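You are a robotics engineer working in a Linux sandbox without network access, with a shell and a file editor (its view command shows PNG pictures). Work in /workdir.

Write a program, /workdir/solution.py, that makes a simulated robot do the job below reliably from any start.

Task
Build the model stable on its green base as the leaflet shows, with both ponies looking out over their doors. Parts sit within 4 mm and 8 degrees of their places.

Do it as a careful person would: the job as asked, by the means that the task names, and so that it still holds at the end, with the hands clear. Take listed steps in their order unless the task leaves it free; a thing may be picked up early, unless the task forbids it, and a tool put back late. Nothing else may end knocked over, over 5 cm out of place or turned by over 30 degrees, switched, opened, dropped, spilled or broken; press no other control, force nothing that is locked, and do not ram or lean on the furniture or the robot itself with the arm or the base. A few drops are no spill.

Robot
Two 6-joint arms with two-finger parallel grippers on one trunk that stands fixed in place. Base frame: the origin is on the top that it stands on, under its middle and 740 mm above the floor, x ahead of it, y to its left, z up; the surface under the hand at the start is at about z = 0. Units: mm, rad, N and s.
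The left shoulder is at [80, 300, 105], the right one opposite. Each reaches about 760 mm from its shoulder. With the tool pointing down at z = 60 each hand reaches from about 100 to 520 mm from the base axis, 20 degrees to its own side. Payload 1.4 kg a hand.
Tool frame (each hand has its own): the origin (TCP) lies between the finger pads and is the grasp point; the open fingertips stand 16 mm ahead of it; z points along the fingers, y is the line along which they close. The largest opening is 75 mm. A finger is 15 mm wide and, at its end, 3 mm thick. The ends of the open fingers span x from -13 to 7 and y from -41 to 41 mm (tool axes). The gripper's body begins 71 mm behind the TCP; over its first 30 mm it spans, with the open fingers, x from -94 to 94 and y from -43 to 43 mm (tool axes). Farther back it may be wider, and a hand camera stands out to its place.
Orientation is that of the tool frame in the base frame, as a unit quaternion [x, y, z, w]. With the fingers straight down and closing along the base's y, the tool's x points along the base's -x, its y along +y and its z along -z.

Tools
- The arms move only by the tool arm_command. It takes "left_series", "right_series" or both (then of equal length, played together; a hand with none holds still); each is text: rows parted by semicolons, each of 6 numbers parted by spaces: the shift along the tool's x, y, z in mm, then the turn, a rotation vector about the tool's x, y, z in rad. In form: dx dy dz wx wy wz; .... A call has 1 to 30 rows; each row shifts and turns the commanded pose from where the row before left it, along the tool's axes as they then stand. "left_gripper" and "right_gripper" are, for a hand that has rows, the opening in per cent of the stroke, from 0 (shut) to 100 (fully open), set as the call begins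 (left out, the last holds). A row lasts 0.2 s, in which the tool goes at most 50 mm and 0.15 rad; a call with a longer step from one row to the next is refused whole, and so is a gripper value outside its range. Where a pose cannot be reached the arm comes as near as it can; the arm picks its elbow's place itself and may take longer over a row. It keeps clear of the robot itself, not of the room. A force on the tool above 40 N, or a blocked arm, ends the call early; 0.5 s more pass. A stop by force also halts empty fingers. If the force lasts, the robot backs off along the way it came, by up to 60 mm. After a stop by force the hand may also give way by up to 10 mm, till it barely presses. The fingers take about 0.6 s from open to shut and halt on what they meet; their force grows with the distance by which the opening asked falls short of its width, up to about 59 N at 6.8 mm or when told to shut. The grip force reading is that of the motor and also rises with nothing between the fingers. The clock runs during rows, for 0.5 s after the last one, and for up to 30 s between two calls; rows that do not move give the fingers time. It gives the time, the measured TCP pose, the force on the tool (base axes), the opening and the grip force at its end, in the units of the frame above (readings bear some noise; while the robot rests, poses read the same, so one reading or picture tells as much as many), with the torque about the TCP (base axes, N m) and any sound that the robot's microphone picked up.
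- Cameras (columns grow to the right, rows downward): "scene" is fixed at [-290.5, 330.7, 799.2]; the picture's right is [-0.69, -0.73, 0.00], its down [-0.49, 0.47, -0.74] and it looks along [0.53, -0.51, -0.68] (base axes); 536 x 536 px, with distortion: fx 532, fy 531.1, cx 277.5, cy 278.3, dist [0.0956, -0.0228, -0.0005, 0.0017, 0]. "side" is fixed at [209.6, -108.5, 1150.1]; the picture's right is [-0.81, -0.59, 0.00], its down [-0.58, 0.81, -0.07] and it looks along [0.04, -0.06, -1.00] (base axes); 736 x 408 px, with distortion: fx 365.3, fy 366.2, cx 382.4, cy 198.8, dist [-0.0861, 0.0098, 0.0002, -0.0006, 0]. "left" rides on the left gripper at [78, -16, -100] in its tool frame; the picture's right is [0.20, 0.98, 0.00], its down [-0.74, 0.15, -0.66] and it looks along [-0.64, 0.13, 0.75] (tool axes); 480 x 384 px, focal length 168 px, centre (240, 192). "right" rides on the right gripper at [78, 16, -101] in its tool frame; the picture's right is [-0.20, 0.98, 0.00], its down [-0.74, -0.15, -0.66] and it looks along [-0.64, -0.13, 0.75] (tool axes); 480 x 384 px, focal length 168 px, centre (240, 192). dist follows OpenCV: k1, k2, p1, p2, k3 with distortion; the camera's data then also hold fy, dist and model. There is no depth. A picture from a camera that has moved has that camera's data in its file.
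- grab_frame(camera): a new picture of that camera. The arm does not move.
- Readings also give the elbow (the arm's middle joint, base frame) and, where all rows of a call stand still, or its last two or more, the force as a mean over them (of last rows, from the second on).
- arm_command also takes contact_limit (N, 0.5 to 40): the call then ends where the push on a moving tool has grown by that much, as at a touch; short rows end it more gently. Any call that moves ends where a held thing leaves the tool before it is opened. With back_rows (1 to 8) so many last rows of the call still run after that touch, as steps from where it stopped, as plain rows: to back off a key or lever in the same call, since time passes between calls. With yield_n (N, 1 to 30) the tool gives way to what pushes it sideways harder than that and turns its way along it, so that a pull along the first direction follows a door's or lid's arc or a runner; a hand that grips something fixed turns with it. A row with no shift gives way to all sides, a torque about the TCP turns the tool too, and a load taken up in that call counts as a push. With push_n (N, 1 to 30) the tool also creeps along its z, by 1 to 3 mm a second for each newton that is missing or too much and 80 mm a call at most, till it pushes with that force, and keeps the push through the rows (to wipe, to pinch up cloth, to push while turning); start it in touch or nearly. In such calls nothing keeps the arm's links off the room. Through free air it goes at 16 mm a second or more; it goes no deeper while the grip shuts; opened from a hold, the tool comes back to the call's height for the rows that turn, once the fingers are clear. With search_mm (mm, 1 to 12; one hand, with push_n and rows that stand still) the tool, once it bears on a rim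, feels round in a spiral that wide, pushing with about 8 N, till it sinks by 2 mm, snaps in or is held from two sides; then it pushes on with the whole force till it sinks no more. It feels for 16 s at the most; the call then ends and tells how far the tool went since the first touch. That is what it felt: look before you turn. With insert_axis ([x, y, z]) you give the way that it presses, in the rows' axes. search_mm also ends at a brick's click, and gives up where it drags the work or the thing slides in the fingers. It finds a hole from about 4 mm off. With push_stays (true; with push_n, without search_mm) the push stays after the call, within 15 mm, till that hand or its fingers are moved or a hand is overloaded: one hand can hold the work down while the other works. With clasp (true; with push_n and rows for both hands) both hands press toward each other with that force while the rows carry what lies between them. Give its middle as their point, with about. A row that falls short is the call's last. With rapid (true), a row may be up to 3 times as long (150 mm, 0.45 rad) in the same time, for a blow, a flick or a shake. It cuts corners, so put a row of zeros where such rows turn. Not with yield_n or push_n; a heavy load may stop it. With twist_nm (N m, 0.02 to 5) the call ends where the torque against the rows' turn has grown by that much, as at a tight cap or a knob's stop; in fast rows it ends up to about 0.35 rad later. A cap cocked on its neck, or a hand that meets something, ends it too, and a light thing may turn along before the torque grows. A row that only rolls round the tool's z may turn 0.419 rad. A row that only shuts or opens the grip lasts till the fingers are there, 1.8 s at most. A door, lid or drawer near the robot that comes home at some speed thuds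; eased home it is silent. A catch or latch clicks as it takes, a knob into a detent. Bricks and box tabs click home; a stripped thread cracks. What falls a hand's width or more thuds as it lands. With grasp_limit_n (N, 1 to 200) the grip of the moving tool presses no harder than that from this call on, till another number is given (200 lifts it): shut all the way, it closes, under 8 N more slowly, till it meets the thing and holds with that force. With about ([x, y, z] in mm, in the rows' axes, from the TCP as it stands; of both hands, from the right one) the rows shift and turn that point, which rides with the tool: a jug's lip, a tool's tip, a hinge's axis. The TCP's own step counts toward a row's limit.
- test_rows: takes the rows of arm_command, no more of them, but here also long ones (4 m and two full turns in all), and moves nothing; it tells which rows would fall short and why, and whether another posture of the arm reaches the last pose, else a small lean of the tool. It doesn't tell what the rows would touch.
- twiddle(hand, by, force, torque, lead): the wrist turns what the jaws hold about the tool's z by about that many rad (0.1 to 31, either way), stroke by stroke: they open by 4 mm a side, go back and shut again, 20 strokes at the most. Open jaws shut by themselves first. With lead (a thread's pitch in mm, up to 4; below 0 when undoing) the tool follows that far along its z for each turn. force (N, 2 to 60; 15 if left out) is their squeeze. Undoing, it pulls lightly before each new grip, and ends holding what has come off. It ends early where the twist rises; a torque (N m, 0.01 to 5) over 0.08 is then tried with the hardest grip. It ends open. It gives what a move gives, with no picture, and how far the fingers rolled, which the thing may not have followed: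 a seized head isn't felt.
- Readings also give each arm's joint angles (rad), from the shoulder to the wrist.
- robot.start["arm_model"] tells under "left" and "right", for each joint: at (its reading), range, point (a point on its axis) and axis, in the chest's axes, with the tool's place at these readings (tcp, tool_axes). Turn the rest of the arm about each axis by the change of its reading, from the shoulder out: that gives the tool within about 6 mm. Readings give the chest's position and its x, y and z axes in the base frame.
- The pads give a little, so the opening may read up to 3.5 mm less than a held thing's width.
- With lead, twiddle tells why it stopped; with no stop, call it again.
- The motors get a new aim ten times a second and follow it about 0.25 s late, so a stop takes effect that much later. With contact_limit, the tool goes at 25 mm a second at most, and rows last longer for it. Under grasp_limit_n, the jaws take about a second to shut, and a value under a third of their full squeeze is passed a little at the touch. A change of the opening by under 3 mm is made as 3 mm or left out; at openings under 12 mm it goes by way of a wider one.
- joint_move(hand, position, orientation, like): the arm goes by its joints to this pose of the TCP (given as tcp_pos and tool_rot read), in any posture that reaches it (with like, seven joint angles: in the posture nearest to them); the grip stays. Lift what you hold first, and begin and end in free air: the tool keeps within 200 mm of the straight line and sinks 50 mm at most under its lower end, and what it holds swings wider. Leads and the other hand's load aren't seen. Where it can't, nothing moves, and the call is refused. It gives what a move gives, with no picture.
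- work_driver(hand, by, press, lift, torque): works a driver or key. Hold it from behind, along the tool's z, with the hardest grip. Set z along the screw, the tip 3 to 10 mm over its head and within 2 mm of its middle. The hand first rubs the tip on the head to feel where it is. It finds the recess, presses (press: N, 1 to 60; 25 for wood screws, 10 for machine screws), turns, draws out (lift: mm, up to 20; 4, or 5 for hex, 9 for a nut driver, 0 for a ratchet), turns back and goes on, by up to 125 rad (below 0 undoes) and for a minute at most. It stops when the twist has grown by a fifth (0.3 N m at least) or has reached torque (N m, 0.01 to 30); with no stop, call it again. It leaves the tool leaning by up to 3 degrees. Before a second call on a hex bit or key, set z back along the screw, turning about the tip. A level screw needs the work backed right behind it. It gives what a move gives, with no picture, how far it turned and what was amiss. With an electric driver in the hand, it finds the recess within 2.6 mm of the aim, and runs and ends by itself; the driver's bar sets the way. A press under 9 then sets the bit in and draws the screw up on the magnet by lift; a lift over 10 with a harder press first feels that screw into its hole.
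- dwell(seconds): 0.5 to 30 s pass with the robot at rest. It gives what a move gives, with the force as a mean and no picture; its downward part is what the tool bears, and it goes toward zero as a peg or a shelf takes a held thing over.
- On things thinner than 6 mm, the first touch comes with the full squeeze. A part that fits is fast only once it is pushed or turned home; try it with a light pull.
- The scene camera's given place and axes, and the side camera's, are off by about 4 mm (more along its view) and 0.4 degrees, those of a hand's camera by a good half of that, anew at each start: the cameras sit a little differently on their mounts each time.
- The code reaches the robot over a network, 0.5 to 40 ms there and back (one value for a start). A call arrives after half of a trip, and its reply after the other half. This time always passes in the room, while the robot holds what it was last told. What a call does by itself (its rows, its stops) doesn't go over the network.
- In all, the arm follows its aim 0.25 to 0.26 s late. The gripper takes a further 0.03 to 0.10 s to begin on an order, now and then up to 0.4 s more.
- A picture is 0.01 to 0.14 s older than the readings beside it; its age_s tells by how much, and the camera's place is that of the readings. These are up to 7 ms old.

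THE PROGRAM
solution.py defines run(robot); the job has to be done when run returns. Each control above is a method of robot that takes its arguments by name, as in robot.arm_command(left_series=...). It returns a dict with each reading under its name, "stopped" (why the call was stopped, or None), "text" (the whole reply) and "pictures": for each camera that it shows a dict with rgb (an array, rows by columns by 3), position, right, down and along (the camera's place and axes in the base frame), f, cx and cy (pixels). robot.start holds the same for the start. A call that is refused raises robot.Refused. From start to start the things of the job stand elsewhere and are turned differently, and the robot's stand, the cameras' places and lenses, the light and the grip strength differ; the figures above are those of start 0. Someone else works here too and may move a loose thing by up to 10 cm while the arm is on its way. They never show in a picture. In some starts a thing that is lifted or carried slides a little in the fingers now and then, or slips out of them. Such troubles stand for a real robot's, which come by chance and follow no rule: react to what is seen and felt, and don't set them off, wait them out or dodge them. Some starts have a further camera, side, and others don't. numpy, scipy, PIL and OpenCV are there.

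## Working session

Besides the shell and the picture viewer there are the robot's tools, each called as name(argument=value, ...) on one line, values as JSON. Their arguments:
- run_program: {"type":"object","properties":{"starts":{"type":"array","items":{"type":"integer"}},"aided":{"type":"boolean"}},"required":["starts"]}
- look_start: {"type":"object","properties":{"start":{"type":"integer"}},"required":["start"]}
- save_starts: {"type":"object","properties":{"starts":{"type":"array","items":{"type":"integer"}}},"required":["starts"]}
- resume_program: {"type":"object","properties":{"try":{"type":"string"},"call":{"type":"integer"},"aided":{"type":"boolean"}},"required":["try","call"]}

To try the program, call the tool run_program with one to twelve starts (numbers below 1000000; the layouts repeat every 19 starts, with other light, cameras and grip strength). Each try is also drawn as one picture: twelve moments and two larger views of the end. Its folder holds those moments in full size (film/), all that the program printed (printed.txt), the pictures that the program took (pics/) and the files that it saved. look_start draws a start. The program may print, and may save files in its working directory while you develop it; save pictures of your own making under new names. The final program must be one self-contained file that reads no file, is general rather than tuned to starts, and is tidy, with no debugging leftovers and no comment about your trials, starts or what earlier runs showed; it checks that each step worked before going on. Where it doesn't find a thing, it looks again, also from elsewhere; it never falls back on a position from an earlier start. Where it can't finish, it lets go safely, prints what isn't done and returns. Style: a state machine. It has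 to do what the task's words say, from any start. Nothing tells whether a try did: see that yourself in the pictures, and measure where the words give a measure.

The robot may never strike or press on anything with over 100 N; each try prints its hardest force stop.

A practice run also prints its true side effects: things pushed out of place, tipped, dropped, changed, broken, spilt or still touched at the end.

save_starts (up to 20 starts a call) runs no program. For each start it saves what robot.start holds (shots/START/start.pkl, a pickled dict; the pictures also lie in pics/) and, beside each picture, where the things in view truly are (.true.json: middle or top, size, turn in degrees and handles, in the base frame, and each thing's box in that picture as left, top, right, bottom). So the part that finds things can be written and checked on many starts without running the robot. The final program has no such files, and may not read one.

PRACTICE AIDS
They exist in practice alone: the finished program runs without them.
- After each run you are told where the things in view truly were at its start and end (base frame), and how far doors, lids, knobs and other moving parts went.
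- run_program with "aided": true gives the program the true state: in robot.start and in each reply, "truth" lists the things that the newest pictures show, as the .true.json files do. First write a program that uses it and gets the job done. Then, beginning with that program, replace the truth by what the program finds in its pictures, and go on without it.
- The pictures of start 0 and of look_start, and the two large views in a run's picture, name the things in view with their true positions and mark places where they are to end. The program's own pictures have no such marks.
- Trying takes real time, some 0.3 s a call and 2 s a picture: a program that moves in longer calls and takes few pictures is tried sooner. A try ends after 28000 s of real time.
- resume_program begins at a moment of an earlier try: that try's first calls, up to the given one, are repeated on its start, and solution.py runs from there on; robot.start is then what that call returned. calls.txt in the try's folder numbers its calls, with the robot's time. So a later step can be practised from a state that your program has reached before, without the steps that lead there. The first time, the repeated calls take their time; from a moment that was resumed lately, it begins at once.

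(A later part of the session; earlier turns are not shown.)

```bash
cd /workdir; cat src/10_math.py src/20_shapes.py
```

```text
"""Builds the model stable as its leaflet shows.

Lengths are in mm and angles in rad. Poses are 4 x 4 matrices, in the robot's base frame unless said otherwise.
"""
import functools
import itertools

import cv2
import numpy as np
from scipy.spatial import ConvexHull
from scipy.spatial.transform import Rotation

DEG = np.pi / 180
UP = np.array([0.0, 0.0, 1.0])
norm = np.linalg.norm


# ---------------------------------------------------------------- poses

def pose(R=np.eye(3), p=(0, 0, 0)):
    T = np.eye(4)
    T[:3, :3], T[:3, 3] = R, p
    return T


def shift(x=0.0, y=0.0, z=0.0):
    return pose(p=(x, y, z))


def rot_x(a):
    c, s = np.cos(a), np.sin(a)
    return np.array([[1, 0, 0, 0], [0, c, -s, 0], [0, s, c, 0], [0, 0, 0, 1]])


def rot_y(a):
    c, s = np.cos(a), np.sin(a)
    return np.array([[c, 0, s, 0], [0, 1, 0, 0], [-s, 0, c, 0], [0, 0, 0, 1]])


def rot_z(a):
    c, s = np.cos(a), np.sin(a)
    return np.array([[c, -s, 0, 0], [s, c, 0, 0], [0, 0, 1, 0], [0, 0, 0, 1]])


def flat(x, y, yaw, z=0.0):
    """An upright pose."""
    return shift(x, y, z) @ rot_z(yaw)


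def twist(d):
    """The pose for a shift d[:3] and a rotation vector d[3:]."""
    return pose(cv2.Rodrigues(np.array(d[3:], float))[0], d[:3])


def untwist(T):
    return np.r_[T[:3, 3], Rotation.from_matrix(T[:3, :3]).as_rotvec()]


def inverse(T):
    return pose(T[:3, :3].T, -T[:3, :3].T @ T[:3, 3])


def apply(T, points):
    return np.asarray(points, float) @ T[:3, :3].T + T[:3, 3]


def about(point, T):
    """The motion T, carried out about a point instead of the origin."""
    return pose(p=point) @ T @ pose(p=-np.asarray(point, float))


def skew(v):
    return np.array([[0, -v[2], v[1]], [v[2], 0, -v[0]], [-v[1], v[0], 0]])


def adjoint(T):
    """Turns a small twist in the frame T into the same motion in the outer frame."""
    A = np.zeros((6, 6))
    A[:3, :3] = A[3:, 3:] = T[:3, :3]
    A[:3, 3:] = skew(T[:3, 3]) @ T[:3, :3]
    return A


def heading(T):
    return np.arctan2(T[1, 0] - T[0, 1], T[0, 0] + T[1, 1])


def lean(T):
    return np.arccos(np.clip(T[2, 2], -1, 1))


def wrap(a):
    return (a + np.pi) % (2 * np.pi) - np.pi


def apart(A, B):
    """The distance and the angle between two poses."""
    cosine = (np.sum(A[:3, :3] * B[:3, :3]) - 1) / 2
    return norm(A[:3, 3] - B[:3, 3]), np.arccos(np.clip(cosine, -1, 1))


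def line(A, B, mm=10.0, rad=0.05):
    """Poses along the straight way from A to B, without A."""
    turn, way = untwist(inverse(A) @ B)[3:], B[:3, 3] - A[:3, 3]
    count = max(1, int(np.ceil(max(norm(way) / mm, norm(turn) / rad))))
    return [pose(p=way * k / count) @ A @ twist(np.r_[0, 0, 0, turn * k / count]) for k in range(1, count + 1)]


# ---------------------------------------------------------------- the arms' kinematics

SIDES = {"left": 1.0, "right": -1.0}
UPPER_ARM, FOREARM, WRIST, TOOL = 264.0, np.array([-60.0, 0.0, 245.0]), 74.0, np.array([44.0, 0.0, 166.3])
JOINT_AXES = (2, 1, 1, 1, 0, 2)
JOINT_LOW = np.array([-2.5, -1.5359, 0.45, -1.5359, -1.5359, -2.0595])
JOINT_HIGH = np.array([2.5, 2.0595, 3.054, 1.5359, 1.5359, 2.0595])


def shoulder(side):
    return np.array([60.0, 300.0 * SIDES[side], 105.0])


def links(side, q):
    """The frames of the six joints and that of the tool."""
    steps = (pose(p=shoulder(side)) @ rot_z(q[0]), shift(20) @ rot_y(q[1]), shift(z=UPPER_ARM) @ rot_y(q[2]),
             pose(p=FOREARM) @ rot_y(q[3]), shift(z=WRIST) @ rot_x(q[4]), rot_z(q[5]), pose(p=TOOL))
    return list(itertools.accumulate(steps, np.matmul))


def forward(side, q):
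    return links(side, q)[-1]


def solve(side, T, margin=0.0):
    """The joint angles for a pose of the tool, or None if they are not that far within their limits."""
    wrist = T[:3, 3] - T[:3, :3] @ TOOL - shoulder(side)
    yaw = np.arctan2(wrist[1], wrist[0])
    M = rot_z(-yaw) @ T
    pitch = np.arctan2(M[0, 2], M[2, 2]) % (2 * np.pi)
    r, z = np.hypot(wrist[0], wrist[1]) - 20 - WRIST * np.sin(pitch), wrist[2] - WRIST * np.cos(pitch)
    forearm = np.hypot(FOREARM[0], FOREARM[2])
    cosine = (r * r + z * z - UPPER_ARM ** 2 - forearm ** 2) / (2 * UPPER_ARM * forearm)
    if abs(cosine) > 1:
        return None
    bend = np.arccos(cosine)
    upper = np.arctan2(r, z) - np.arctan2(forearm * np.sin(bend), UPPER_ARM + forearm * cosine)
    elbow = bend + np.arctan2(-FOREARM[0], FOREARM[2])
    q = np.array([yaw, upper, elbow, pitch - upper - elbow, -np.arcsin(np.clip(M[1, 2], -1, 1)),
                  np.arctan2(M[1, 0], M[1, 1])])
    return q if slack(q) >= margin else None


def slack(q):
    """How far the nearest joint is from its limit."""
    return min((q - JOINT_LOW).min(), (JOINT_HIGH - q).min())


def joint_motions(side, q):
    """The tool's twist in the base frame for a turn of each joint (6 x 6)."""
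    frames = np.array(links(side, q)[:6])
    axes = frames[np.arange(6), :3, JOINT_AXES]
    return np.vstack([np.cross(frames[:, :3, 3], axes).T, axes.T])
# ---------------------------------------------------------------- shapes

PAINTS = {
    "table": (202, 163, 112), "rack": (195, 165, 120), "rack side": (150, 118, 76), "hole": (70, 50, 25),
    "grass": (112, 152, 92), "grass side": (62, 80, 46), "socket": (50, 68, 42), "straw": (182, 160, 88),
    "straw side": (105, 88, 35), "white": (170, 168, 164), "white top": (228, 228, 226), "groove": (76, 75, 73),
    "red": (98, 30, 34), "red top": (190, 78, 80), "tan": (120, 94, 58), "tan top": (235, 208, 155),
    "green": (42, 68, 46), "green top": (76, 120, 94), "bars": (55, 50, 48), "slate": (88, 94, 106),
    "water": (105, 165, 220), "zinc": (195, 197, 203), "zinc side": (80, 72, 60), "gold": (150, 110, 25),
    "finger": (56, 56, 57), "paper": (205, 203, 195), "brown coat": (105, 52, 28), "grey coat": (170, 167, 162),
    "unknown": (128, 128, 128),
}
PAINT = {name: index for index, name in enumerate(PAINTS)}
ROUGH = PAINT["brown coat"]  # From this paint on, faces are too inexact to have edges that count.


class Shape:
    """Painted faces (a corner and two sides, turning left when seen from outside), edges, and boxes that fill it."""

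    def __init__(self):
        self.faces, self.three, self.paints, self.edges, self.solids = [], [], [], [], []
        self.corners = self.telling = None

    def face(self, corner, u, v, paint, three=False):
        self.faces.append(np.array([corner, u, v], float))
        self.three.append(three)
        self.paints.append(PAINT[paint])

    def outline(self, points):
        self.edges += [np.array([a, b], float) for a, b in zip(points, np.roll(points, -1, 0))]

    def polygon(self, points, paint):
        points = np.array(points, float)
        for b, c in zip(points[1:], points[2:]):
            self.face(points[0], b - points[0], c - points[0], paint, three=True)
        self.outline(points)

    def patch(self, corner, u, v, paint):
        self.face(corner, u, v, paint)
        self.outline(np.array(corner) + np.array([np.zeros(3), u, np.add(u, v), v]))

    def box(self, low, high, paint, top=None, holes=(), solid=True):
        """A box; each hole in its top is (x, y, length, width, depth, the walls' paint, the floor's)."""
        low, size = np.array(low, float), np.subtract(high, low)
        sides = np.diag(size)
        for k in range(3):
            u, v = sides[(k + 1) % 3], sides[(k + 2) % 3]
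            self.patch(low, v, u, paint)
            if k < 2:
                self.patch(low + sides[k], u, v, paint)
        self.pierced_top(low, high, top or paint, holes)
        if solid:
            self.solid(low, high)
        return self

    def pierced_top(self, low, high, paint, holes):
        spans = [(x - dx / 2, x + dx / 2, y - dy / 2, y + dy / 2) for x, y, dx, dy, *_ in holes]
        for y0, y1 in itertools.pairwise(sorted({low[1], high[1], *(y for span in spans for y in span[2:])})):
            cuts = sorted(x for span in spans if span[2] < (y0 + y1) / 2 < span[3] for x in span[:2])
            for x0, x1 in np.reshape([low[0], *cuts, high[0]], (-1, 2)):
                self.face((x0, y0, high[2]), (x1 - x0, 0, 0), (0, y1 - y0, 0), paint)
        for (x0, x1, y0, y1), (*_, depth, wall, floor) in zip(spans, holes):
            rim = np.array([(x0, y0, high[2]), (x1, y0, high[2]), (x1, y1, high[2]), (x0, y1, high[2])])
            for a, b in zip(rim, np.roll(rim, -1, 0)):
                self.patch(a, b - a, -depth * UP, wall)
            self.face(rim[0] - depth * UP, rim[1] - rim[0], rim[3] - rim[0], floor)

    def hull(self, points, paint):
        """The convex hull of some points."""
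        points = np.array(points, float)
        hull = ConvexHull(points)
        for corners, plane in zip(points[hull.simplices], hull.equations):
            outward = np.cross(corners[1] - corners[0], corners[2] - corners[0]) @ plane[:3] > 0
            self.polygon(corners if outward else corners[::-1], paint)
        return self

    def solid(self, low, high, T=np.eye(4)):
        self.solids.append((T @ pose(p=np.add(low, high) / 2), np.subtract(high, low) / 2))
        return self

    def dots(self, count, random):
        """Random points of its telling paints: places, normals as long as the area that each stands for, paints."""
        normals = np.cross(self.faces[:, 1], self.faces[:, 2]) * (1 - self.three[:, None] / 2)
        areas = norm(normals, axis=1)
        areas *= (normals[:, 2] > -0.9 * areas) & np.isin(self.paints, self.telling)
        face = random.choice(len(areas), count, p=areas / areas.sum())
        parts = random.random((count, 2))
        parts = np.where((self.three[face] * parts.sum(1) > 1)[:, None], 1 - parts, parts)
        places = self.faces[face, 0] + np.einsum("nk,nkj->nj", parts, self.faces[face, 1:])
        return places, normals[face] / areas[face, None] * areas.sum() / count, self.paints[face]

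    def done(self, *telling):
        """Ends the description; the telling paints are those by which the shape is sought."""
        self.telling = [PAINT[paint] for paint in telling]
        self.faces, self.paints = np.array(self.faces), np.array(self.paints)
        self.three = np.array(self.three, np.float32)
        unique = {tuple(sorted(map(tuple, np.round(edge, 4)))): edge for edge in self.edges}
        self.edges = np.array(list(unique.values()))
        self.corners = np.array(list(itertools.product(*zip(self.edges.min((0, 1)), self.edges.max((0, 1))))))
        return self


# The kit. Each part's origin is the middle of its underside; the stable's front is the base's -y.
BASE_TOP, SOCKET_DEPTH, RECESS_DEPTH, RACK_TOP, RACK_FLOOR = 16.0, 11.0, 4.3, 19.5, 5.0
POST_HEIGHT, PANEL_HALF, WALL_HEIGHT, DOOR_HEIGHT = 117.0, 50.5, 100.0, 56.0
SOCKETS = [(x, y) for y in (80, -30) for x in (-110, 0, 110)]
STALLS, TROUGH_PLACE = [(-55, 25), (55, 25)], (55, -72)
POST_HOLES, VANE_HOLE = [48.0 * (k - 2.5) for k in range(6)], 163.2
PANEL_SLOTS = [39.0 * (3 - k) for k in range(7)]
CUPOLA_HALF, CUPOLA_TOP = 13.0, 72.0


def base_shape():
    holes = [(x, y, 18.8, 18.8, SOCKET_DEPTH, "socket", "socket") for x, y in SOCKETS]
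    holes += [(x, y, 29.4, 59.4, RECESS_DEPTH, "socket", "grass") for x, y in STALLS]
    holes += [(*TROUGH_PLACE, 51.4, 23.4, RECESS_DEPTH, "socket", "grass")]
    return Shape().box((-130, -97, 0), (130, 97, BASE_TOP), "grass side", "grass", holes).done("grass")


def post_rack_shape():
    depth = RACK_TOP - RACK_FLOOR
    holes = [(x, 0, 20.4, 20.4, depth, "hole", "hole") for x in POST_HOLES]
    return Shape().box((-139, -24, 0), (177, 24, RACK_TOP), "rack side", "rack", holes).done()


def panel_rack_shape():
    holes = [(0, y, 104.5, 7.2, RACK_TOP - RACK_FLOOR, "hole", "hole") for y in PANEL_SLOTS]
    return Shape().box((-58.1, -135.4, 0), (58.1, 135.4, RACK_TOP), "rack side", "rack", holes).done()


def post_shape():
    shape = Shape().box((-9, -9, 0), (9, 9, SOCKET_DEPTH), "white", solid=False)
    shape.box((-4.1, -4.1, SOCKET_DEPTH), (4.1, 4.1, POST_HEIGHT), "groove", "white top", solid=False)
    for x, y in itertools.product((-9, 2.85), repeat=2):
        shape.box((x, y, SOCKET_DEPTH), (x + 6.15, y + 6.15, POST_HEIGHT), "white", "white top", solid=False)
    return shape.solid((-9, -9, 0), (9, 9, POST_HEIGHT)).done("white")


def panel_shape(paint, height, prints, *telling):
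    """A panel with prints (half width, bottom, top, paint) on both faces, each over the one before."""
    shape = Shape().box((-PANEL_HALF, -2.5, 0), (PANEL_HALF, 2.5, height), paint, paint + " top")
    for layer, (half, bottom, top, colour) in enumerate(prints, 1):
        for sign in (1, -1):
            shape.patch((-half * sign, -(2.5 + 0.01 * layer) * sign, bottom), (2 * half * sign, 0, 0),
                        (top - bottom) * UP, colour)
    return shape.done(*telling)


def roof_shape():
    shape, half, wide, eave, ridge, slab = Shape(), 130.0, 78.0, 10.5, 47.0, 2.6
    for sign in (1, -1):
        slope, along = np.array([0, -wide * sign, eave - ridge]), (2 * half * sign, 0, 0)
        shape.patch((-half * sign, 0, ridge), slope, along, "slate")
        shape.patch((-half * sign, -wide * sign, eave), -slab * UP, along, "slate")
        shape.patch((half * sign, 0, ridge), slope, -slab * UP, "slate")
        shape.patch((half * sign, 0, ridge), -slab * UP, slope * [1, -1, 1], "slate")
        shape.polygon([(126.7 * sign, -76 * sign, 8), (126.7 * sign, 76 * sign, 8), (126.7 * sign, 0, 44)], "red")
        shape.solid((-half, -86, -10), (half, 0, 0),
                    rot_z(np.pi * (sign < 0)) @ shift(z=ridge) @ rot_x(np.arctan2(ridge - eave, wide)))
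    shape.box((-127, -72, 0), (127, 72, 8), "white")
    return shape.box((-CUPOLA_HALF, -CUPOLA_HALF, 38), (CUPOLA_HALF, CUPOLA_HALF, CUPOLA_TOP), "white", "white top",
                     [(0, 0, 7, 7, 14, "groove", "groove")]).done("slate")


def trough_shape():
    shape = Shape().box((-25, -11, 0), (25, 11, 16), "zinc side", "zinc")
    shape.patch((-22.8, -8.8, 16.01), (45.6, 0, 0), (0, 17.6, 0), "water")
    return shape.done("water")


def wall_shape():
    return panel_shape("red", WALL_HEIGHT, [(50.4, 95.2, 99.9, "white"), (17.2, 53, 82.5, "white"),
                                            (14.5, 55.5, 80, "unknown")], "red", "red top")


def divider_shape():
    return panel_shape("tan", WALL_HEIGHT, [(42.5, 59.2, 92.5, "bars")])


def door_shape():
    return panel_shape("green", DOOR_HEIGHT, [(44, 0, 55, "white"), (38, 5, 50, "unknown")], "green top")


def leaflet_shape():
    """A card that leans back on its stand; its origin is the middle of its lower edge."""
    shape, slope = Shape(), np.array([151.0, 0, 262.0])
    shape.patch((0, 212.4, 0), (0, -424.8, 0), slope, "paper")
    return shape.solid((0, -213, 0), (90, 213, 303), rot_y(np.arctan2(slope[0], slope[2]))).done("paper")


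def pony_shape(coat):
    shape = Shape().box((-29, -14, 0), (29, 14, 4), "straw side", "straw")
    for points in ([(-25, 6, 38), (-25, 6, 53), (-16, 9, 37), (-16, 9, 55), (22, 7, 37), (22, 7, 54)],
                   [(10, 4, 52), (24, 4, 45), (25, 2, 76), (33, 3, 66)], [(29, 3, 77), (31, 3, 65), (47, 2, 62)]):
        shape.hull(points + [(x, -y, z) for x, y, z in points], coat)
    shape.box((-36, -1.5, 24), (-25, 1.5, 55), "unknown").solid((-24, -9, 4), (23, 9, 56))
    return shape.solid((12, -4, 56), (47, 4, 79)).done(coat, "straw")


def vane_shape():
    shape = Shape().box((-2.5, -2.5, 0), (2.5, 2.5, 44), "gold").box((-22, -1.5, 44), (22, 1.5, 47), "gold")
    return shape.box((-17, -3, 49), (17, 3, 75), "unknown").done("gold")


# Cuts through a finger: z, x of the camera's side, x of the back, y of the inner face and of the outer.
FINGER = np.array([(16, 4.8, -4.3, 0, 3), (3, 5.4, -17.5, 0, 5), (-11.5, 5.4, -29.5, 0.7, 7.5),
                   (-44.8, 5.7, -60.4, 2.9, 21.3), (-52.3, 5.7, -74, 2.9, 24.3)])


def finger_shape(sign):
    cuts = [np.array([(front, inner, z), (front, outer, z), (back, min(outer, 8), z), (back, inner, z)])[::sign]
            * (1, sign, 1) for z, front, back, inner, outer in FINGER]
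    shape = Shape()
    shape.polygon(cuts[0], "finger")
    for a, b in itertools.pairwise(cuts):
        for k in range(4):
            shape.polygon([a[k - 1], b[k - 1], b[k]], "finger")
            shape.polygon([a[k - 1], b[k], a[k]], "finger")
    return shape.box((-90, min(0, 27 * sign), -70), (8, max(0, 27 * sign), -52.3), "unknown").done()
```

```bash
cd /workdir; cat src/30_vision.py src/35_finding.py
```

```text
# ---------------------------------------------------------------- pictures

class View:
    """One picture with its lens."""

    def __init__(self, picture):
        self.rgb = picture["rgb"].astype(np.float32)
        self.focal = picture["f"]
        self.centre = np.array([picture["cx"], picture["cy"]]) - 0.5
        self.size = np.array(self.rgb.shape[1::-1])

    def project(self, points):
        return points[..., :2] / points[..., 2:] * self.focal + self.centre

    def rays(self, pixels):
        return np.concatenate([(pixels - self.centre) / self.focal, np.ones(pixels.shape[:-1] + (1,))], -1)

    def inside(self, pixels, border=3):
        return np.all((pixels > border) & (pixels < self.size - 1 - border), -1)

    def colours(self, pixels):
        grid = pixels.reshape(len(pixels), -1, 2).astype(np.float32)
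        found = cv2.remap(self.rgb, grid, None, cv2.INTER_LINEAR, borderMode=cv2.BORDER_REPLICATE)
        return found.reshape(pixels.shape[:-1] + (3,))


def tone(rgb):
    """A colour as two chroma values and a log brightness, so that shade and exposure matter little."""
    red, green, blue = np.moveaxis(rgb + 8, -1, 0)
    total = red + green + blue
    return np.stack([4 * (red - blue) / total, 4 * (2 * green - red - blue) / total, 0.8 * np.log(total)], -1)


TONES = tone(np.array(list(PAINTS.values()), float))


class Render:
    """What a view would show of some shapes, each given with its pose in the camera's frame."""
    NEAR = 20.0

    def __init__(self, view, items):
        self.view, self.items, self.parts = view, items, []
        for index, (shape, T) in enumerate(items):
            faces = shape.faces @ T[:3, :3].T
            faces[:, 0] += T[:3, 3]
            corners = apply(T, shape.corners)
            front = np.linalg.det(faces) < -1e-3
            if corners[:, 2].max() < self.NEAR or not front.any():
                continue
            outline = view.project(corners) if corners[:, 2].min() > 1 else np.array([[-1e9, -1e9], [1e9, 1e9]])
            planes = np.linalg.inv(faces[front].transpose(0, 2, 1)).astype(np.float32)
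            self.parts.append((index, outline.min(0), outline.max(0), planes, shape.three[front], shape.paints[front]))

    def cast(self, pixels):
        """The item, paint and plane (as n with n . p = 1) that is seen at each pixel; item -1 is none."""
        rays = self.view.rays(pixels).astype(np.float32)
        nearness, planes = np.zeros(len(rays)), np.zeros((len(rays), 3))
        items, paints = np.full(len(rays), -1), np.full(len(rays), PAINT["unknown"])
        for index, low, high, faces, three, paint in self.parts:
            chosen = np.nonzero(np.all((pixels >= low) & (pixels <= high), 1))[0]
            w, a, b = (rays[chosen] @ faces[:, k].T for k in range(3))
            w[(a < 0) | (b < 0) | (a + b * three > w) | (b > w)] = 0
            face, w = w.argmax(1), w.max(1)
            nearer = w > nearness[chosen]
            chosen, face = chosen[nearer], face[nearer]
            nearness[chosen], planes[chosen] = w[nearer], faces[face, 0]
            items[chosen], paints[chosen] = index, paint[face]
        return items, paints, planes

    def edge_points(self, wanted, spacing):
        """Evenly spaced points on the edges of these items: place, picture normal, item, edge, part of the edge."""
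        ends = np.concatenate([apply(self.items[k][1], self.items[k][0].edges) for k in wanted])
        counts = [len(self.items[k][0].edges) for k in wanted]
        item, number = np.repeat(wanted, counts), np.concatenate([np.arange(count) for count in counts])
        keep = ends[:, :, 2].max(1) > self.NEAR + 1
        ends, item, number = ends[keep], item[keep], number[keep]
        way = ends[:, 1] - ends[:, 0]
        cut = np.maximum(self.NEAR - ends[:, :, 2], 0) / np.maximum(abs(way[:, 2:]), 1e-9)
        a, b = ends[:, 0] + cut[:, :1] * way, ends[:, 1] - cut[:, 1:] * way
        along = self.view.project(b) - self.view.project(a)
        length = norm(along, axis=1)
        count = np.where(length > 2.5, np.clip((length - 2) // spacing, 1, 300), 0).astype(int)
        edge = np.repeat(np.arange(len(a)), count)
        rank = np.arange(len(edge)) - np.repeat(np.cumsum(count) - count, count)
        a, b, length = a[edge], b[edge], length[edge]
        part = (1 + (length - 2) * (rank + 0.5) / count[edge]) / length
        part = part * a[:, 2] / (part * a[:, 2] + (1 - part) * b[:, 2])
        normals = along[edge][:, ::-1] * [-1, 1] / length[:, None]
        return a + part[:, None] * (b - a), normals, item[edge], number[edge], part

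    def edges(self, wanted, spacing=3.0):
        """The points of these items' edges at which two different paints are seen to meet."""
        found = self.edge_points(wanted, spacing)
        keep = self.view.inside(self.view.project(found[0]))
        points, normals, item, number, part = (values[keep] for values in found)
        pixels = self.view.project(points)
        sides = [self.cast(pixels + step * normals) for step in (-0.3, 0.3)]
        depth = np.array([np.sum(planes * points, 1) - 1 for _, _, planes in sides])
        own = np.array([items == item for items, _, _ in sides])
        paints = np.array([paint for _, paint, _ in sides])
        contrast = TONES[paints[1]] - TONES[paints[0]]
        keep = (own & (abs(depth) < 2e-4)).any(0) & (depth < 1e-3).all(0) & (norm(contrast, axis=1) > 0.3)
        keep &= (paints < ROUGH).all(0)
        for step in (-2.5, 2.5):
            keep[keep] = self.cast(pixels[keep] + step * normals[keep])[1] < ROUGH
        return Edges(self.view, *(values[keep] for values in (points, normals, contrast, item, number, part)))


class Edges:
    """Points at which a picture should show an edge, and the search for these edges."""
    STEP = 0.5

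    def __init__(self, view, points, normals, contrast, item, number, part):
        self.view, self.points, self.normals, self.contrast = view, points, normals, contrast
        self.item, self.number, self.part = item, number, part
        self.offsets = self.profiles = self.strength = None

    def slopes(self):
        """How far each point moves along its normal in the picture for a twist in the camera's frame."""
        depth = self.points[:, 2:]
        inward = -np.sum(self.normals * self.points[:, :2], 1, keepdims=True) / depth
        gradient = np.hstack([self.normals, inward]) * self.view.focal / depth
        return np.hstack([gradient, np.cross(self.points, gradient)])

    def scan(self, reach):
        """Reads the picture across each edge; strength is 1 where the colour changes as much as expected."""
        steps = np.arange(-reach - 2.5, reach + 2.6, self.STEP)
        across = self.view.project(self.points)[:, None] + steps[:, None] * self.normals[:, None]
        sideways = (self.normals[:, ::-1] * [1, -1])[:, None]
        self.profiles = sum(self.view.colours(across + k * sideways) for k in (-1, 0, 1)) / 3
        tones = tone(self.profiles)
        expected = self.contrast / np.sum(self.contrast ** 2, 1, keepdims=True)
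        self.strength = np.einsum("nsk,nk->ns", tones[:, 7:-3] - tones[:, 3:-7], expected)
        self.offsets = steps[5:-5]

    def locate(self, expected, reach):
        """The offset and strength of the best edge near each expected offset."""
        away = (self.offsets - expected[:, None]) / reach
        best = (np.minimum(self.strength, 1) + 0.1 * self.strength - 0.3 * away ** 2 - 9 * (abs(away) > 1)).argmax(1)
        rows, middle, around = np.arange(len(best))[:, None], best[:, None] + 5, np.arange(-4, 5)
        light = (self.profiles[rows, middle + np.arange(-5, 6)] / 255) ** 2.2
        rise = np.einsum("nsk,nk->ns", light[:, 2:] - light[:, :-2], light[:, 8] - light[:, 2])
        rise = np.maximum(rise - 0.5 * rise[:, 2:-2].max(1, keepdims=True), 0) + 1e-9
        return self.offsets[best] + self.STEP * (rise @ around) / rise.sum(1), self.strength[rows[:, 0], best]


# ---------------------------------------------------------------- what is known of the room

class Frame:
    """A frame whose pose in its parent's is estimated, with a shape if it is a thing."""
    size = 6

    def __init__(self, name, parent, local, shape=None):
        self.name, self.parent, self.local, self.shape = name, parent, local, shape
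        self.slot = None

    @property
    def world(self):
        return self.local if self.parent is None else self.parent.world @ self.local

    def chain(self):
        return [self] + ([] if self.parent is None else self.parent.chain())

    def motions(self):
        return adjoint(self.world)

    def correct(self, change):
        self.local = self.local @ twist(change)


class Tool(Frame):
    """A hand's true frame: its joints read wrong by a constant, a sag under gravity and some play."""
    size = 18
    PLAY = np.array([2.0, 2.0, 2.0, 2.5, 4.0, 3.0]) * 1e-3
    SPREAD = np.r_[np.full(6, 0.025), np.full(6, 0.01), PLAY]

    def __init__(self, side):
        super().__init__(side + " hand", None, np.eye(4))
        self.side, self.errors, self.angles = side, np.zeros(self.size), np.zeros(6)

    def gains(self, angles):
        """How the errors add to the joint angles in this posture."""
        motions = joint_motions(self.side, angles)
        weight = apply(forward(self.side, angles), (-40, 0, -110))
        levers = -(motions[2] + motions[3] * weight[1] - motions[4] * weight[0]) / [1, 300, 300, 150, 150, 150]
        return np.hstack([np.eye(6), np.diag(levers), np.eye(6)])

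    def true_angles(self, angles):
        return angles + self.gains(angles) @ self.errors

    def read_angles(self, true):
        return true - self.gains(true) @ self.errors

    def set_angles(self, angles):
        self.angles = angles
        self.local = forward(self.side, self.true_angles(angles))

    def motions(self):
        return joint_motions(self.side, self.true_angles(self.angles)) @ self.gains(self.angles)

    def correct(self, change):
        self.errors = self.errors + change
        self.set_angles(self.angles)


class Estimate:
    """A Kalman filter over all frames, fed with the edges that pictures show."""
    PIXEL_NOISE = 0.8

    def __init__(self):
        self.frames, self.covariance = [], np.zeros((0, 0))
        self.random = np.random.default_rng(0)

    def add(self, frame, spread):
        start = len(self.covariance)
        frame.slot = slice(start, start + frame.size)
        self.frames.append(frame)
        self.covariance = np.pad(self.covariance, (0, frame.size))
        self.loosen(frame, spread)
        return frame

    def loosen(self, frame, spread):
        self.covariance[frame.slot, frame.slot] += np.diag(np.square(spread))

    def put(self, frame, parent, local, spread):
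        """Forgets what was known of a frame and gives it a new parent and pose."""
        frame.parent, frame.local = parent, local
        self.covariance[frame.slot], self.covariance[:, frame.slot] = 0, 0
        self.loosen(frame, spread)

    def remember(self):
        return self.covariance.copy(), [{**vars(frame)} for frame in self.frames]

    def recall(self, memory):
        self.covariance = memory[0].copy()
        for frame, state in zip(self.frames, memory[1]):
            vars(frame).update(state)

    def joints_read(self, tool, angles):
        """The play of a joint is drawn anew as far as the arm has moved."""
        moved = abs(angles - tool.angles)
        kept = np.where(moved > 5e-4, 0.8, 0.98) * np.exp(-norm(moved) / 0.3)
        play = slice(tool.slot.stop - 6, tool.slot.stop)
        self.covariance[play] *= kept[:, None]
        self.covariance[:, play] *= kept
        self.covariance[play, play] += np.diag(tool.PLAY ** 2 * (1 - kept ** 2))
        tool.errors = tool.errors * np.r_[np.ones(tool.size - 6), kept]
        tool.set_angles(angles)

    def motions(self, frame, seen_from):
        """The twist of a frame in the frame seen_from, for each of the filter's states."""
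        result = np.zeros((6, len(self.covariance)))
        for sign, chain in ((1, frame.chain()), (-1, seen_from.chain())):
            for link in chain:
                result[:, link.slot] += sign * link.motions()
        return adjoint(inverse(seen_from.world)) @ result

    def spread(self, frame, seen_from):
        """The standard deviations of a frame's pose against another, along its own axes."""
        motions = self.motions(seen_from, frame)
        return np.sqrt(np.maximum(np.diag(motions @ self.covariance @ motions.T), 0))

    def correct(self, change):
        for frame in self.frames:
            if change[frame.slot].any():
                frame.correct(change[frame.slot])

    def observe(self, view, camera, things, others):
        """Fits the things to a picture; others only hide them. Tells how much of each thing's outline was found."""
        values, vectors = np.linalg.eigh(self.covariance)
        root = vectors[:, values > 1e-12] * np.sqrt(values[values > 1e-12])
        state, information = np.zeros(root.shape[1]), np.eye(root.shape[1])
        for turn in range(3):
            edges = self.expected_edges(view, camera, things, others)
            if len(edges.item) < 5:
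                break
            effect = self.effect(edges, camera, things) @ root
            reach = np.clip(np.ceil(3 * np.percentile(norm(effect, axis=1), 80)), 3, 24) if turn == 0 else 5 - turn
            edges.scan(reach + 2)
            step = self.search(edges, effect) if turn == 0 else np.zeros(len(state))
            step, information = self.refine(edges, effect, state, step, (4.0, 2.5, 2.0)[turn])
            self.correct(root @ step)
            state += step
        self.covariance = root @ np.linalg.solve(information, root.T)
        return self.support(view, camera, things, others)

    @staticmethod
    def expected_edges(view, camera, things, others):
        back = inverse(camera.world)
        render = Render(view, [(thing.shape, back @ thing.world) for thing in things + others])
        return render.edges(list(range(len(things))))

    def effect(self, edges, camera, things):
        """How far each edge point moves in the picture for each of the filter's states."""
        slopes, effect = edges.slopes(), np.zeros((len(edges.item), len(self.covariance)))
        for k in np.unique(edges.item):
            effect[edges.item == k] = slopes[edges.item == k] @ self.motions(things[k], camera)
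        return effect

    def search(self, edges, effect):
        """Tries many likely states at once and narrows in on the one that meets the most edges."""
        values, vectors = np.linalg.eigh(effect.T @ effect)
        vectors = vectors[:, values > 100][:, -14:]
        shifts = (effect @ vectors / edges.STEP).astype(np.float32)
        gain = np.clip(edges.strength, 0, 0.8).astype(np.float32)
        rows, middle = np.arange(len(gain)) * gain.shape[1], gain.shape[1] // 2
        best = np.zeros((1, vectors.shape[1]))
        for width in (1.2, 0.6, 0.4, 0.25, 0.15, 0.1, 0.05):
            moved = self.random.normal(size=(400, best.shape[1])) * (self.random.random((400, best.shape[1])) < 0.6)
            tries = np.vstack([best, best[self.random.integers(len(best), size=400)] + width * moved])
            blur = 0.5 + 0.3 * width * np.median(norm(shifts, axis=1))
            smooth = cv2.GaussianBlur(gain, (2 * int(2 * blur) + 1, 1), blur).ravel()
            where = np.clip(tries.astype(np.float32) @ shifts.T + (middle + 0.5), 0, 2 * middle).astype(np.int32)
            score = 0.5 * smooth[rows + where].sum(1) - 0.5 * np.sum(tries ** 2, 1)
            best = tries[np.argsort(-score)[:8]]
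        return vectors @ best[0]

    def refine(self, edges, effect, state, step, reach):
        """Robust least squares on the edges' offsets."""
        for width in (reach / 2, reach / 4, 0.45):
            offsets, strength = edges.locate(effect @ step, reach)
            for _ in range(2):
                miss = (offsets - effect @ step) / width
                weights = np.clip(4 * strength - 0.6, 0, 1) / (1 + miss ** 2) ** 1.5 / self.PIXEL_NOISE ** 2
                information = effect.T @ (weights[:, None] * effect) + np.eye(len(state))
                step = np.linalg.solve(information, effect.T @ (weights * offsets) - state)
        return step, information

    def support(self, view, camera, things, others):
        """For each thing, how many edge points should show and how many of them do."""
        edges = self.expected_edges(view, camera, things, others)
        found = np.zeros(len(edges.item), bool)
        if len(found):
            edges.scan(2)
            offsets, strength = edges.locate(np.zeros(len(found)), 1.5)
            found = (abs(offsets) < 1.0) & (strength > 0.25)
        return {thing: (np.sum(edges.item == k), np.sum(found[edges.item == k])) for k, thing in enumerate(things)}
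# ---------------------------------------------------------------- finding things by their colours

# Colours that tell things apart: chroma, brightness, the spread of that brightness, and the paints that show them.
COLOURS = (((0.72, 0.12), 4.8, 0.40, ("table",)),
           ((0.22, 0.93), 4.6, 0.40, ("grass", "green top")),
           ((1.45, -1.2), 4.3, 0.45, ("red", "red top")),
           ((-0.1, 0.00), 4.4, 0.28, ("slate",)),
           ((0.08, 0.02), 5.1, 0.28, ("white", "paper", "grey coat")),
           ((-0.85, 0.05), 5.0, 0.30, ("water",)),
           ((0.90, 0.45), 4.9, 0.25, ("straw",)),
           ((1.55, 0.25), 4.6, 0.35, ("gold",)),
           ((1.35, -0.45), 4.2, 0.35, ("brown coat",)))
COLOUR = {PAINT[paint]: index for index, colour in enumerate(COLOURS) for paint in colour[3]}


def colour_evidence(view):
    """For each colour and pixel, from 1 if it shows that colour to -1 if another; 0 beyond the table."""
    rgb = cv2.GaussianBlur(view.rgb, (3, 3), 0.7)
    wood = np.all(abs(tone(rgb) - TONES[PAINT["table"]]) < (0.35, 0.15, 0.7), -1)
    wood = cv2.erode(wood.astype(np.uint8), np.ones((7, 7)))
    table = np.zeros(wood.shape, np.uint8)
    if wood.any():
        rgb *= np.array(PAINTS["table"]) / np.median(rgb[wood > 0], 0)
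        cv2.fillConvexPoly(table, cv2.convexHull(cv2.findNonZero(wood)), 1)
    tones, likeness = tone(rgb), []
    for chroma, brightness, spread, _ in COLOURS:
        vivid, angle = norm(chroma), np.arctan2(chroma[1], chroma[0])
        miss = (tones - (*chroma, brightness)) @ rot_z(angle)[:3, :3] / (0.13 + 0.14 * vivid, 0.08 + 0.05 * vivid, spread)
        likeness.append((1 + np.sum(miss ** 2, -1) / 8) ** -5.5)
    likeness = np.array(likeness, np.float32)
    likeness[0] *= 2
    return table * (2 * likeness / (likeness.sum(0) + 0.001) - 1)


def covered(view, items):
    """The pixels at which these shapes would show, with a margin."""
    rows, columns = np.mgrid[1:view.size[1]:3, 1:view.size[0]:3]
    seen = Render(view, items).cast(np.column_stack([columns.ravel(), rows.ravel()]))[0] >= 0
    return cv2.dilate(cv2.resize(seen.reshape(rows.shape).astype(np.uint8), tuple(view.size)), np.ones((5, 5))) > 0


class Looks:
    """Points of the telling colours on some shapes, and from which sides each of them is seen."""
    BEARINGS, HEIGHTS = 16, 4

    def __init__(self, items, view, random):
        telling = [(shape, T) for shape, T in items if shape.telling]
        dots = []
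        for shape, T in telling:
            places, normals, paints = shape.dots(max(200 // len(telling), 70), random)
            dots.append((apply(T, places), normals @ T[:3, :3].T, paints))
        self.places, self.normals, paints = (np.concatenate(values) for values in zip(*dots))
        self.colours = np.array([COLOUR[paint] for paint in paints])
        areas = np.bincount(self.colours, norm(self.normals, axis=1))
        self.normals *= np.sqrt(areas.max() / areas[self.colours, None])  # A small patch of another colour tells much.
        self.radius = norm(self.places[:, :2], axis=1).mean()
        self.seen = np.zeros((self.HEIGHTS, self.BEARINGS, len(paints)), bool)
        for height, bearing in np.ndindex(self.seen.shape[:2]):
            back = inverse(rot_z(2 * np.pi * bearing / self.BEARINGS) @ rot_y(0.35 * (height + 0.5))
                           @ shift(z=600) @ rot_x(np.pi))
            points = apply(back, self.places)
            _, found, planes = Render(view, [(shape, back @ T) for shape, T in items]).cast(view.project(points))
            self.seen[height, bearing] = (found == paints) & (np.sum(planes * points, 1) < 1.01)

    def seen_from(self, ways, yaws):
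        """Which points are seen from these directions, when the shapes are turned by these angles."""
        bearings = np.rint((np.arctan2(ways[:, 1], ways[:, 0]) - yaws) * self.BEARINGS / (2 * np.pi)).astype(int)
        heights = (np.arctan2(norm(ways[:, :2], axis=1), ways[:, 2]) / 0.35).astype(int)
        return self.seen[np.minimum(heights, self.HEIGHTS - 1), bearings % self.BEARINGS]


class Search:
    """Seeks a thing that rests on the table in one picture."""
    RANGE = 700.0

    def __init__(self, view, camera, evidence, looks, random):
        self.view, self.camera, self.evidence, self.looks, self.random = view, camera, evidence, looks, random

    def guesses(self, count):
        """Random places (x, y, yaw) that put a point of the thing onto a pixel of its colour."""
        guesses, camera, looks = [np.zeros((0, 3))], self.camera, self.looks
        for colour in np.unique(looks.colours):
            rows, columns = np.nonzero(cv2.blur(self.evidence[colour], (3, 3)) > 0.3)
            if len(rows) > 8:
                share = min(int(count * np.mean(looks.colours == colour)), 20 * len(rows))
                chosen, yaw = self.random.integers(len(rows), size=share), self.random.uniform(-np.pi, np.pi, share)
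                dot = self.random.choice(looks.places[looks.colours == colour], share)
                rays = self.view.rays(np.column_stack([columns[chosen], rows[chosen]])) @ camera[:3, :3].T
                way = rays * (dot[:, 2:] - camera[2, 3]) / np.minimum(rays[:, 2:], -1e-6)
                middle = (way + camera[:3, 3]) @ (1, 1j, 0) - np.exp(1j * yaw) * (dot @ (1, 1j, 0))
                guesses.append(np.column_stack([middle.real, middle.imag, yaw])[norm(way, axis=1) < self.RANGE])
        guesses = np.vstack(guesses)
        return guesses[guesses[:, 0] > 0]

    def scores(self, guesses, camera=None):
        """For each guess, the pixels that the thing would explain less those that speak against it."""
        camera = self.camera if camera is None else camera
        view, looks, back = self.view, self.looks, inverse(camera)
        turns = back[:3, :3] @ Rotation.from_rotvec(guesses[:, 2:] * UP).as_matrix()
        points = turns @ looks.places.T + apply(back, guesses * (1, 1, 0))[:, :, None]
        depth = np.maximum(points[:, 2], Render.NEAR)
        areas = np.maximum(-np.sum(turns @ looks.normals.T * points, 1), 0) * view.focal ** 2 / norm(points, axis=1) ** 3
        areas *= looks.seen_from(camera[:3, 3] - guesses * (1, 1, 0), guesses[:, 2])
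        u, v = (np.rint(points[:, k] / depth * view.focal + view.centre[k]).astype(int) for k in (0, 1))
        inside = (depth > Render.NEAR) & (u >= 0) & (u < view.size[0]) & (v >= 0) & (v < view.size[1])
        return np.sum(areas * inside * (self.evidence[looks.colours, v * inside, u * inside] - 0.02), 1)


def best_places(searches, guesses, count):
    """The few best places (score, x, y, yaw) near these guesses, judged by all searches together."""
    def judge(places):
        return sum(search.scores(places) for search in searches)

    def differ(places, other):
        return (norm(places[:, :2] - other[:2], axis=1) > 0.3 * radius) | (abs(wrap(places[:, 2] - other[2])) > 0.5)

    radius, random = searches[0].looks.radius, searches[0].random
    scores, results = judge(guesses) if len(guesses) else [], np.zeros((0, 4))
    for _ in range(count):
        if len(guesses):
            first = best = guesses[scores.argmax()]
            for width in (0.3, 0.2, 0.12, 0.07, 0.04):
                tries = best + np.vstack([np.zeros(3), random.normal(size=(60, 3)) * width * (radius, radius, 1)])
                values = judge(tries)
                best = tries[values.argmax()]
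            if values.max() > 10 and differ(results[:, 1:], best).all():
                results = np.vstack([results, np.r_[values.max(), best]])
            other = differ(guesses, first) & differ(guesses, best)
            guesses, scores = guesses[other], scores[other]
    return results[np.argsort(-results[:, 0])]
```

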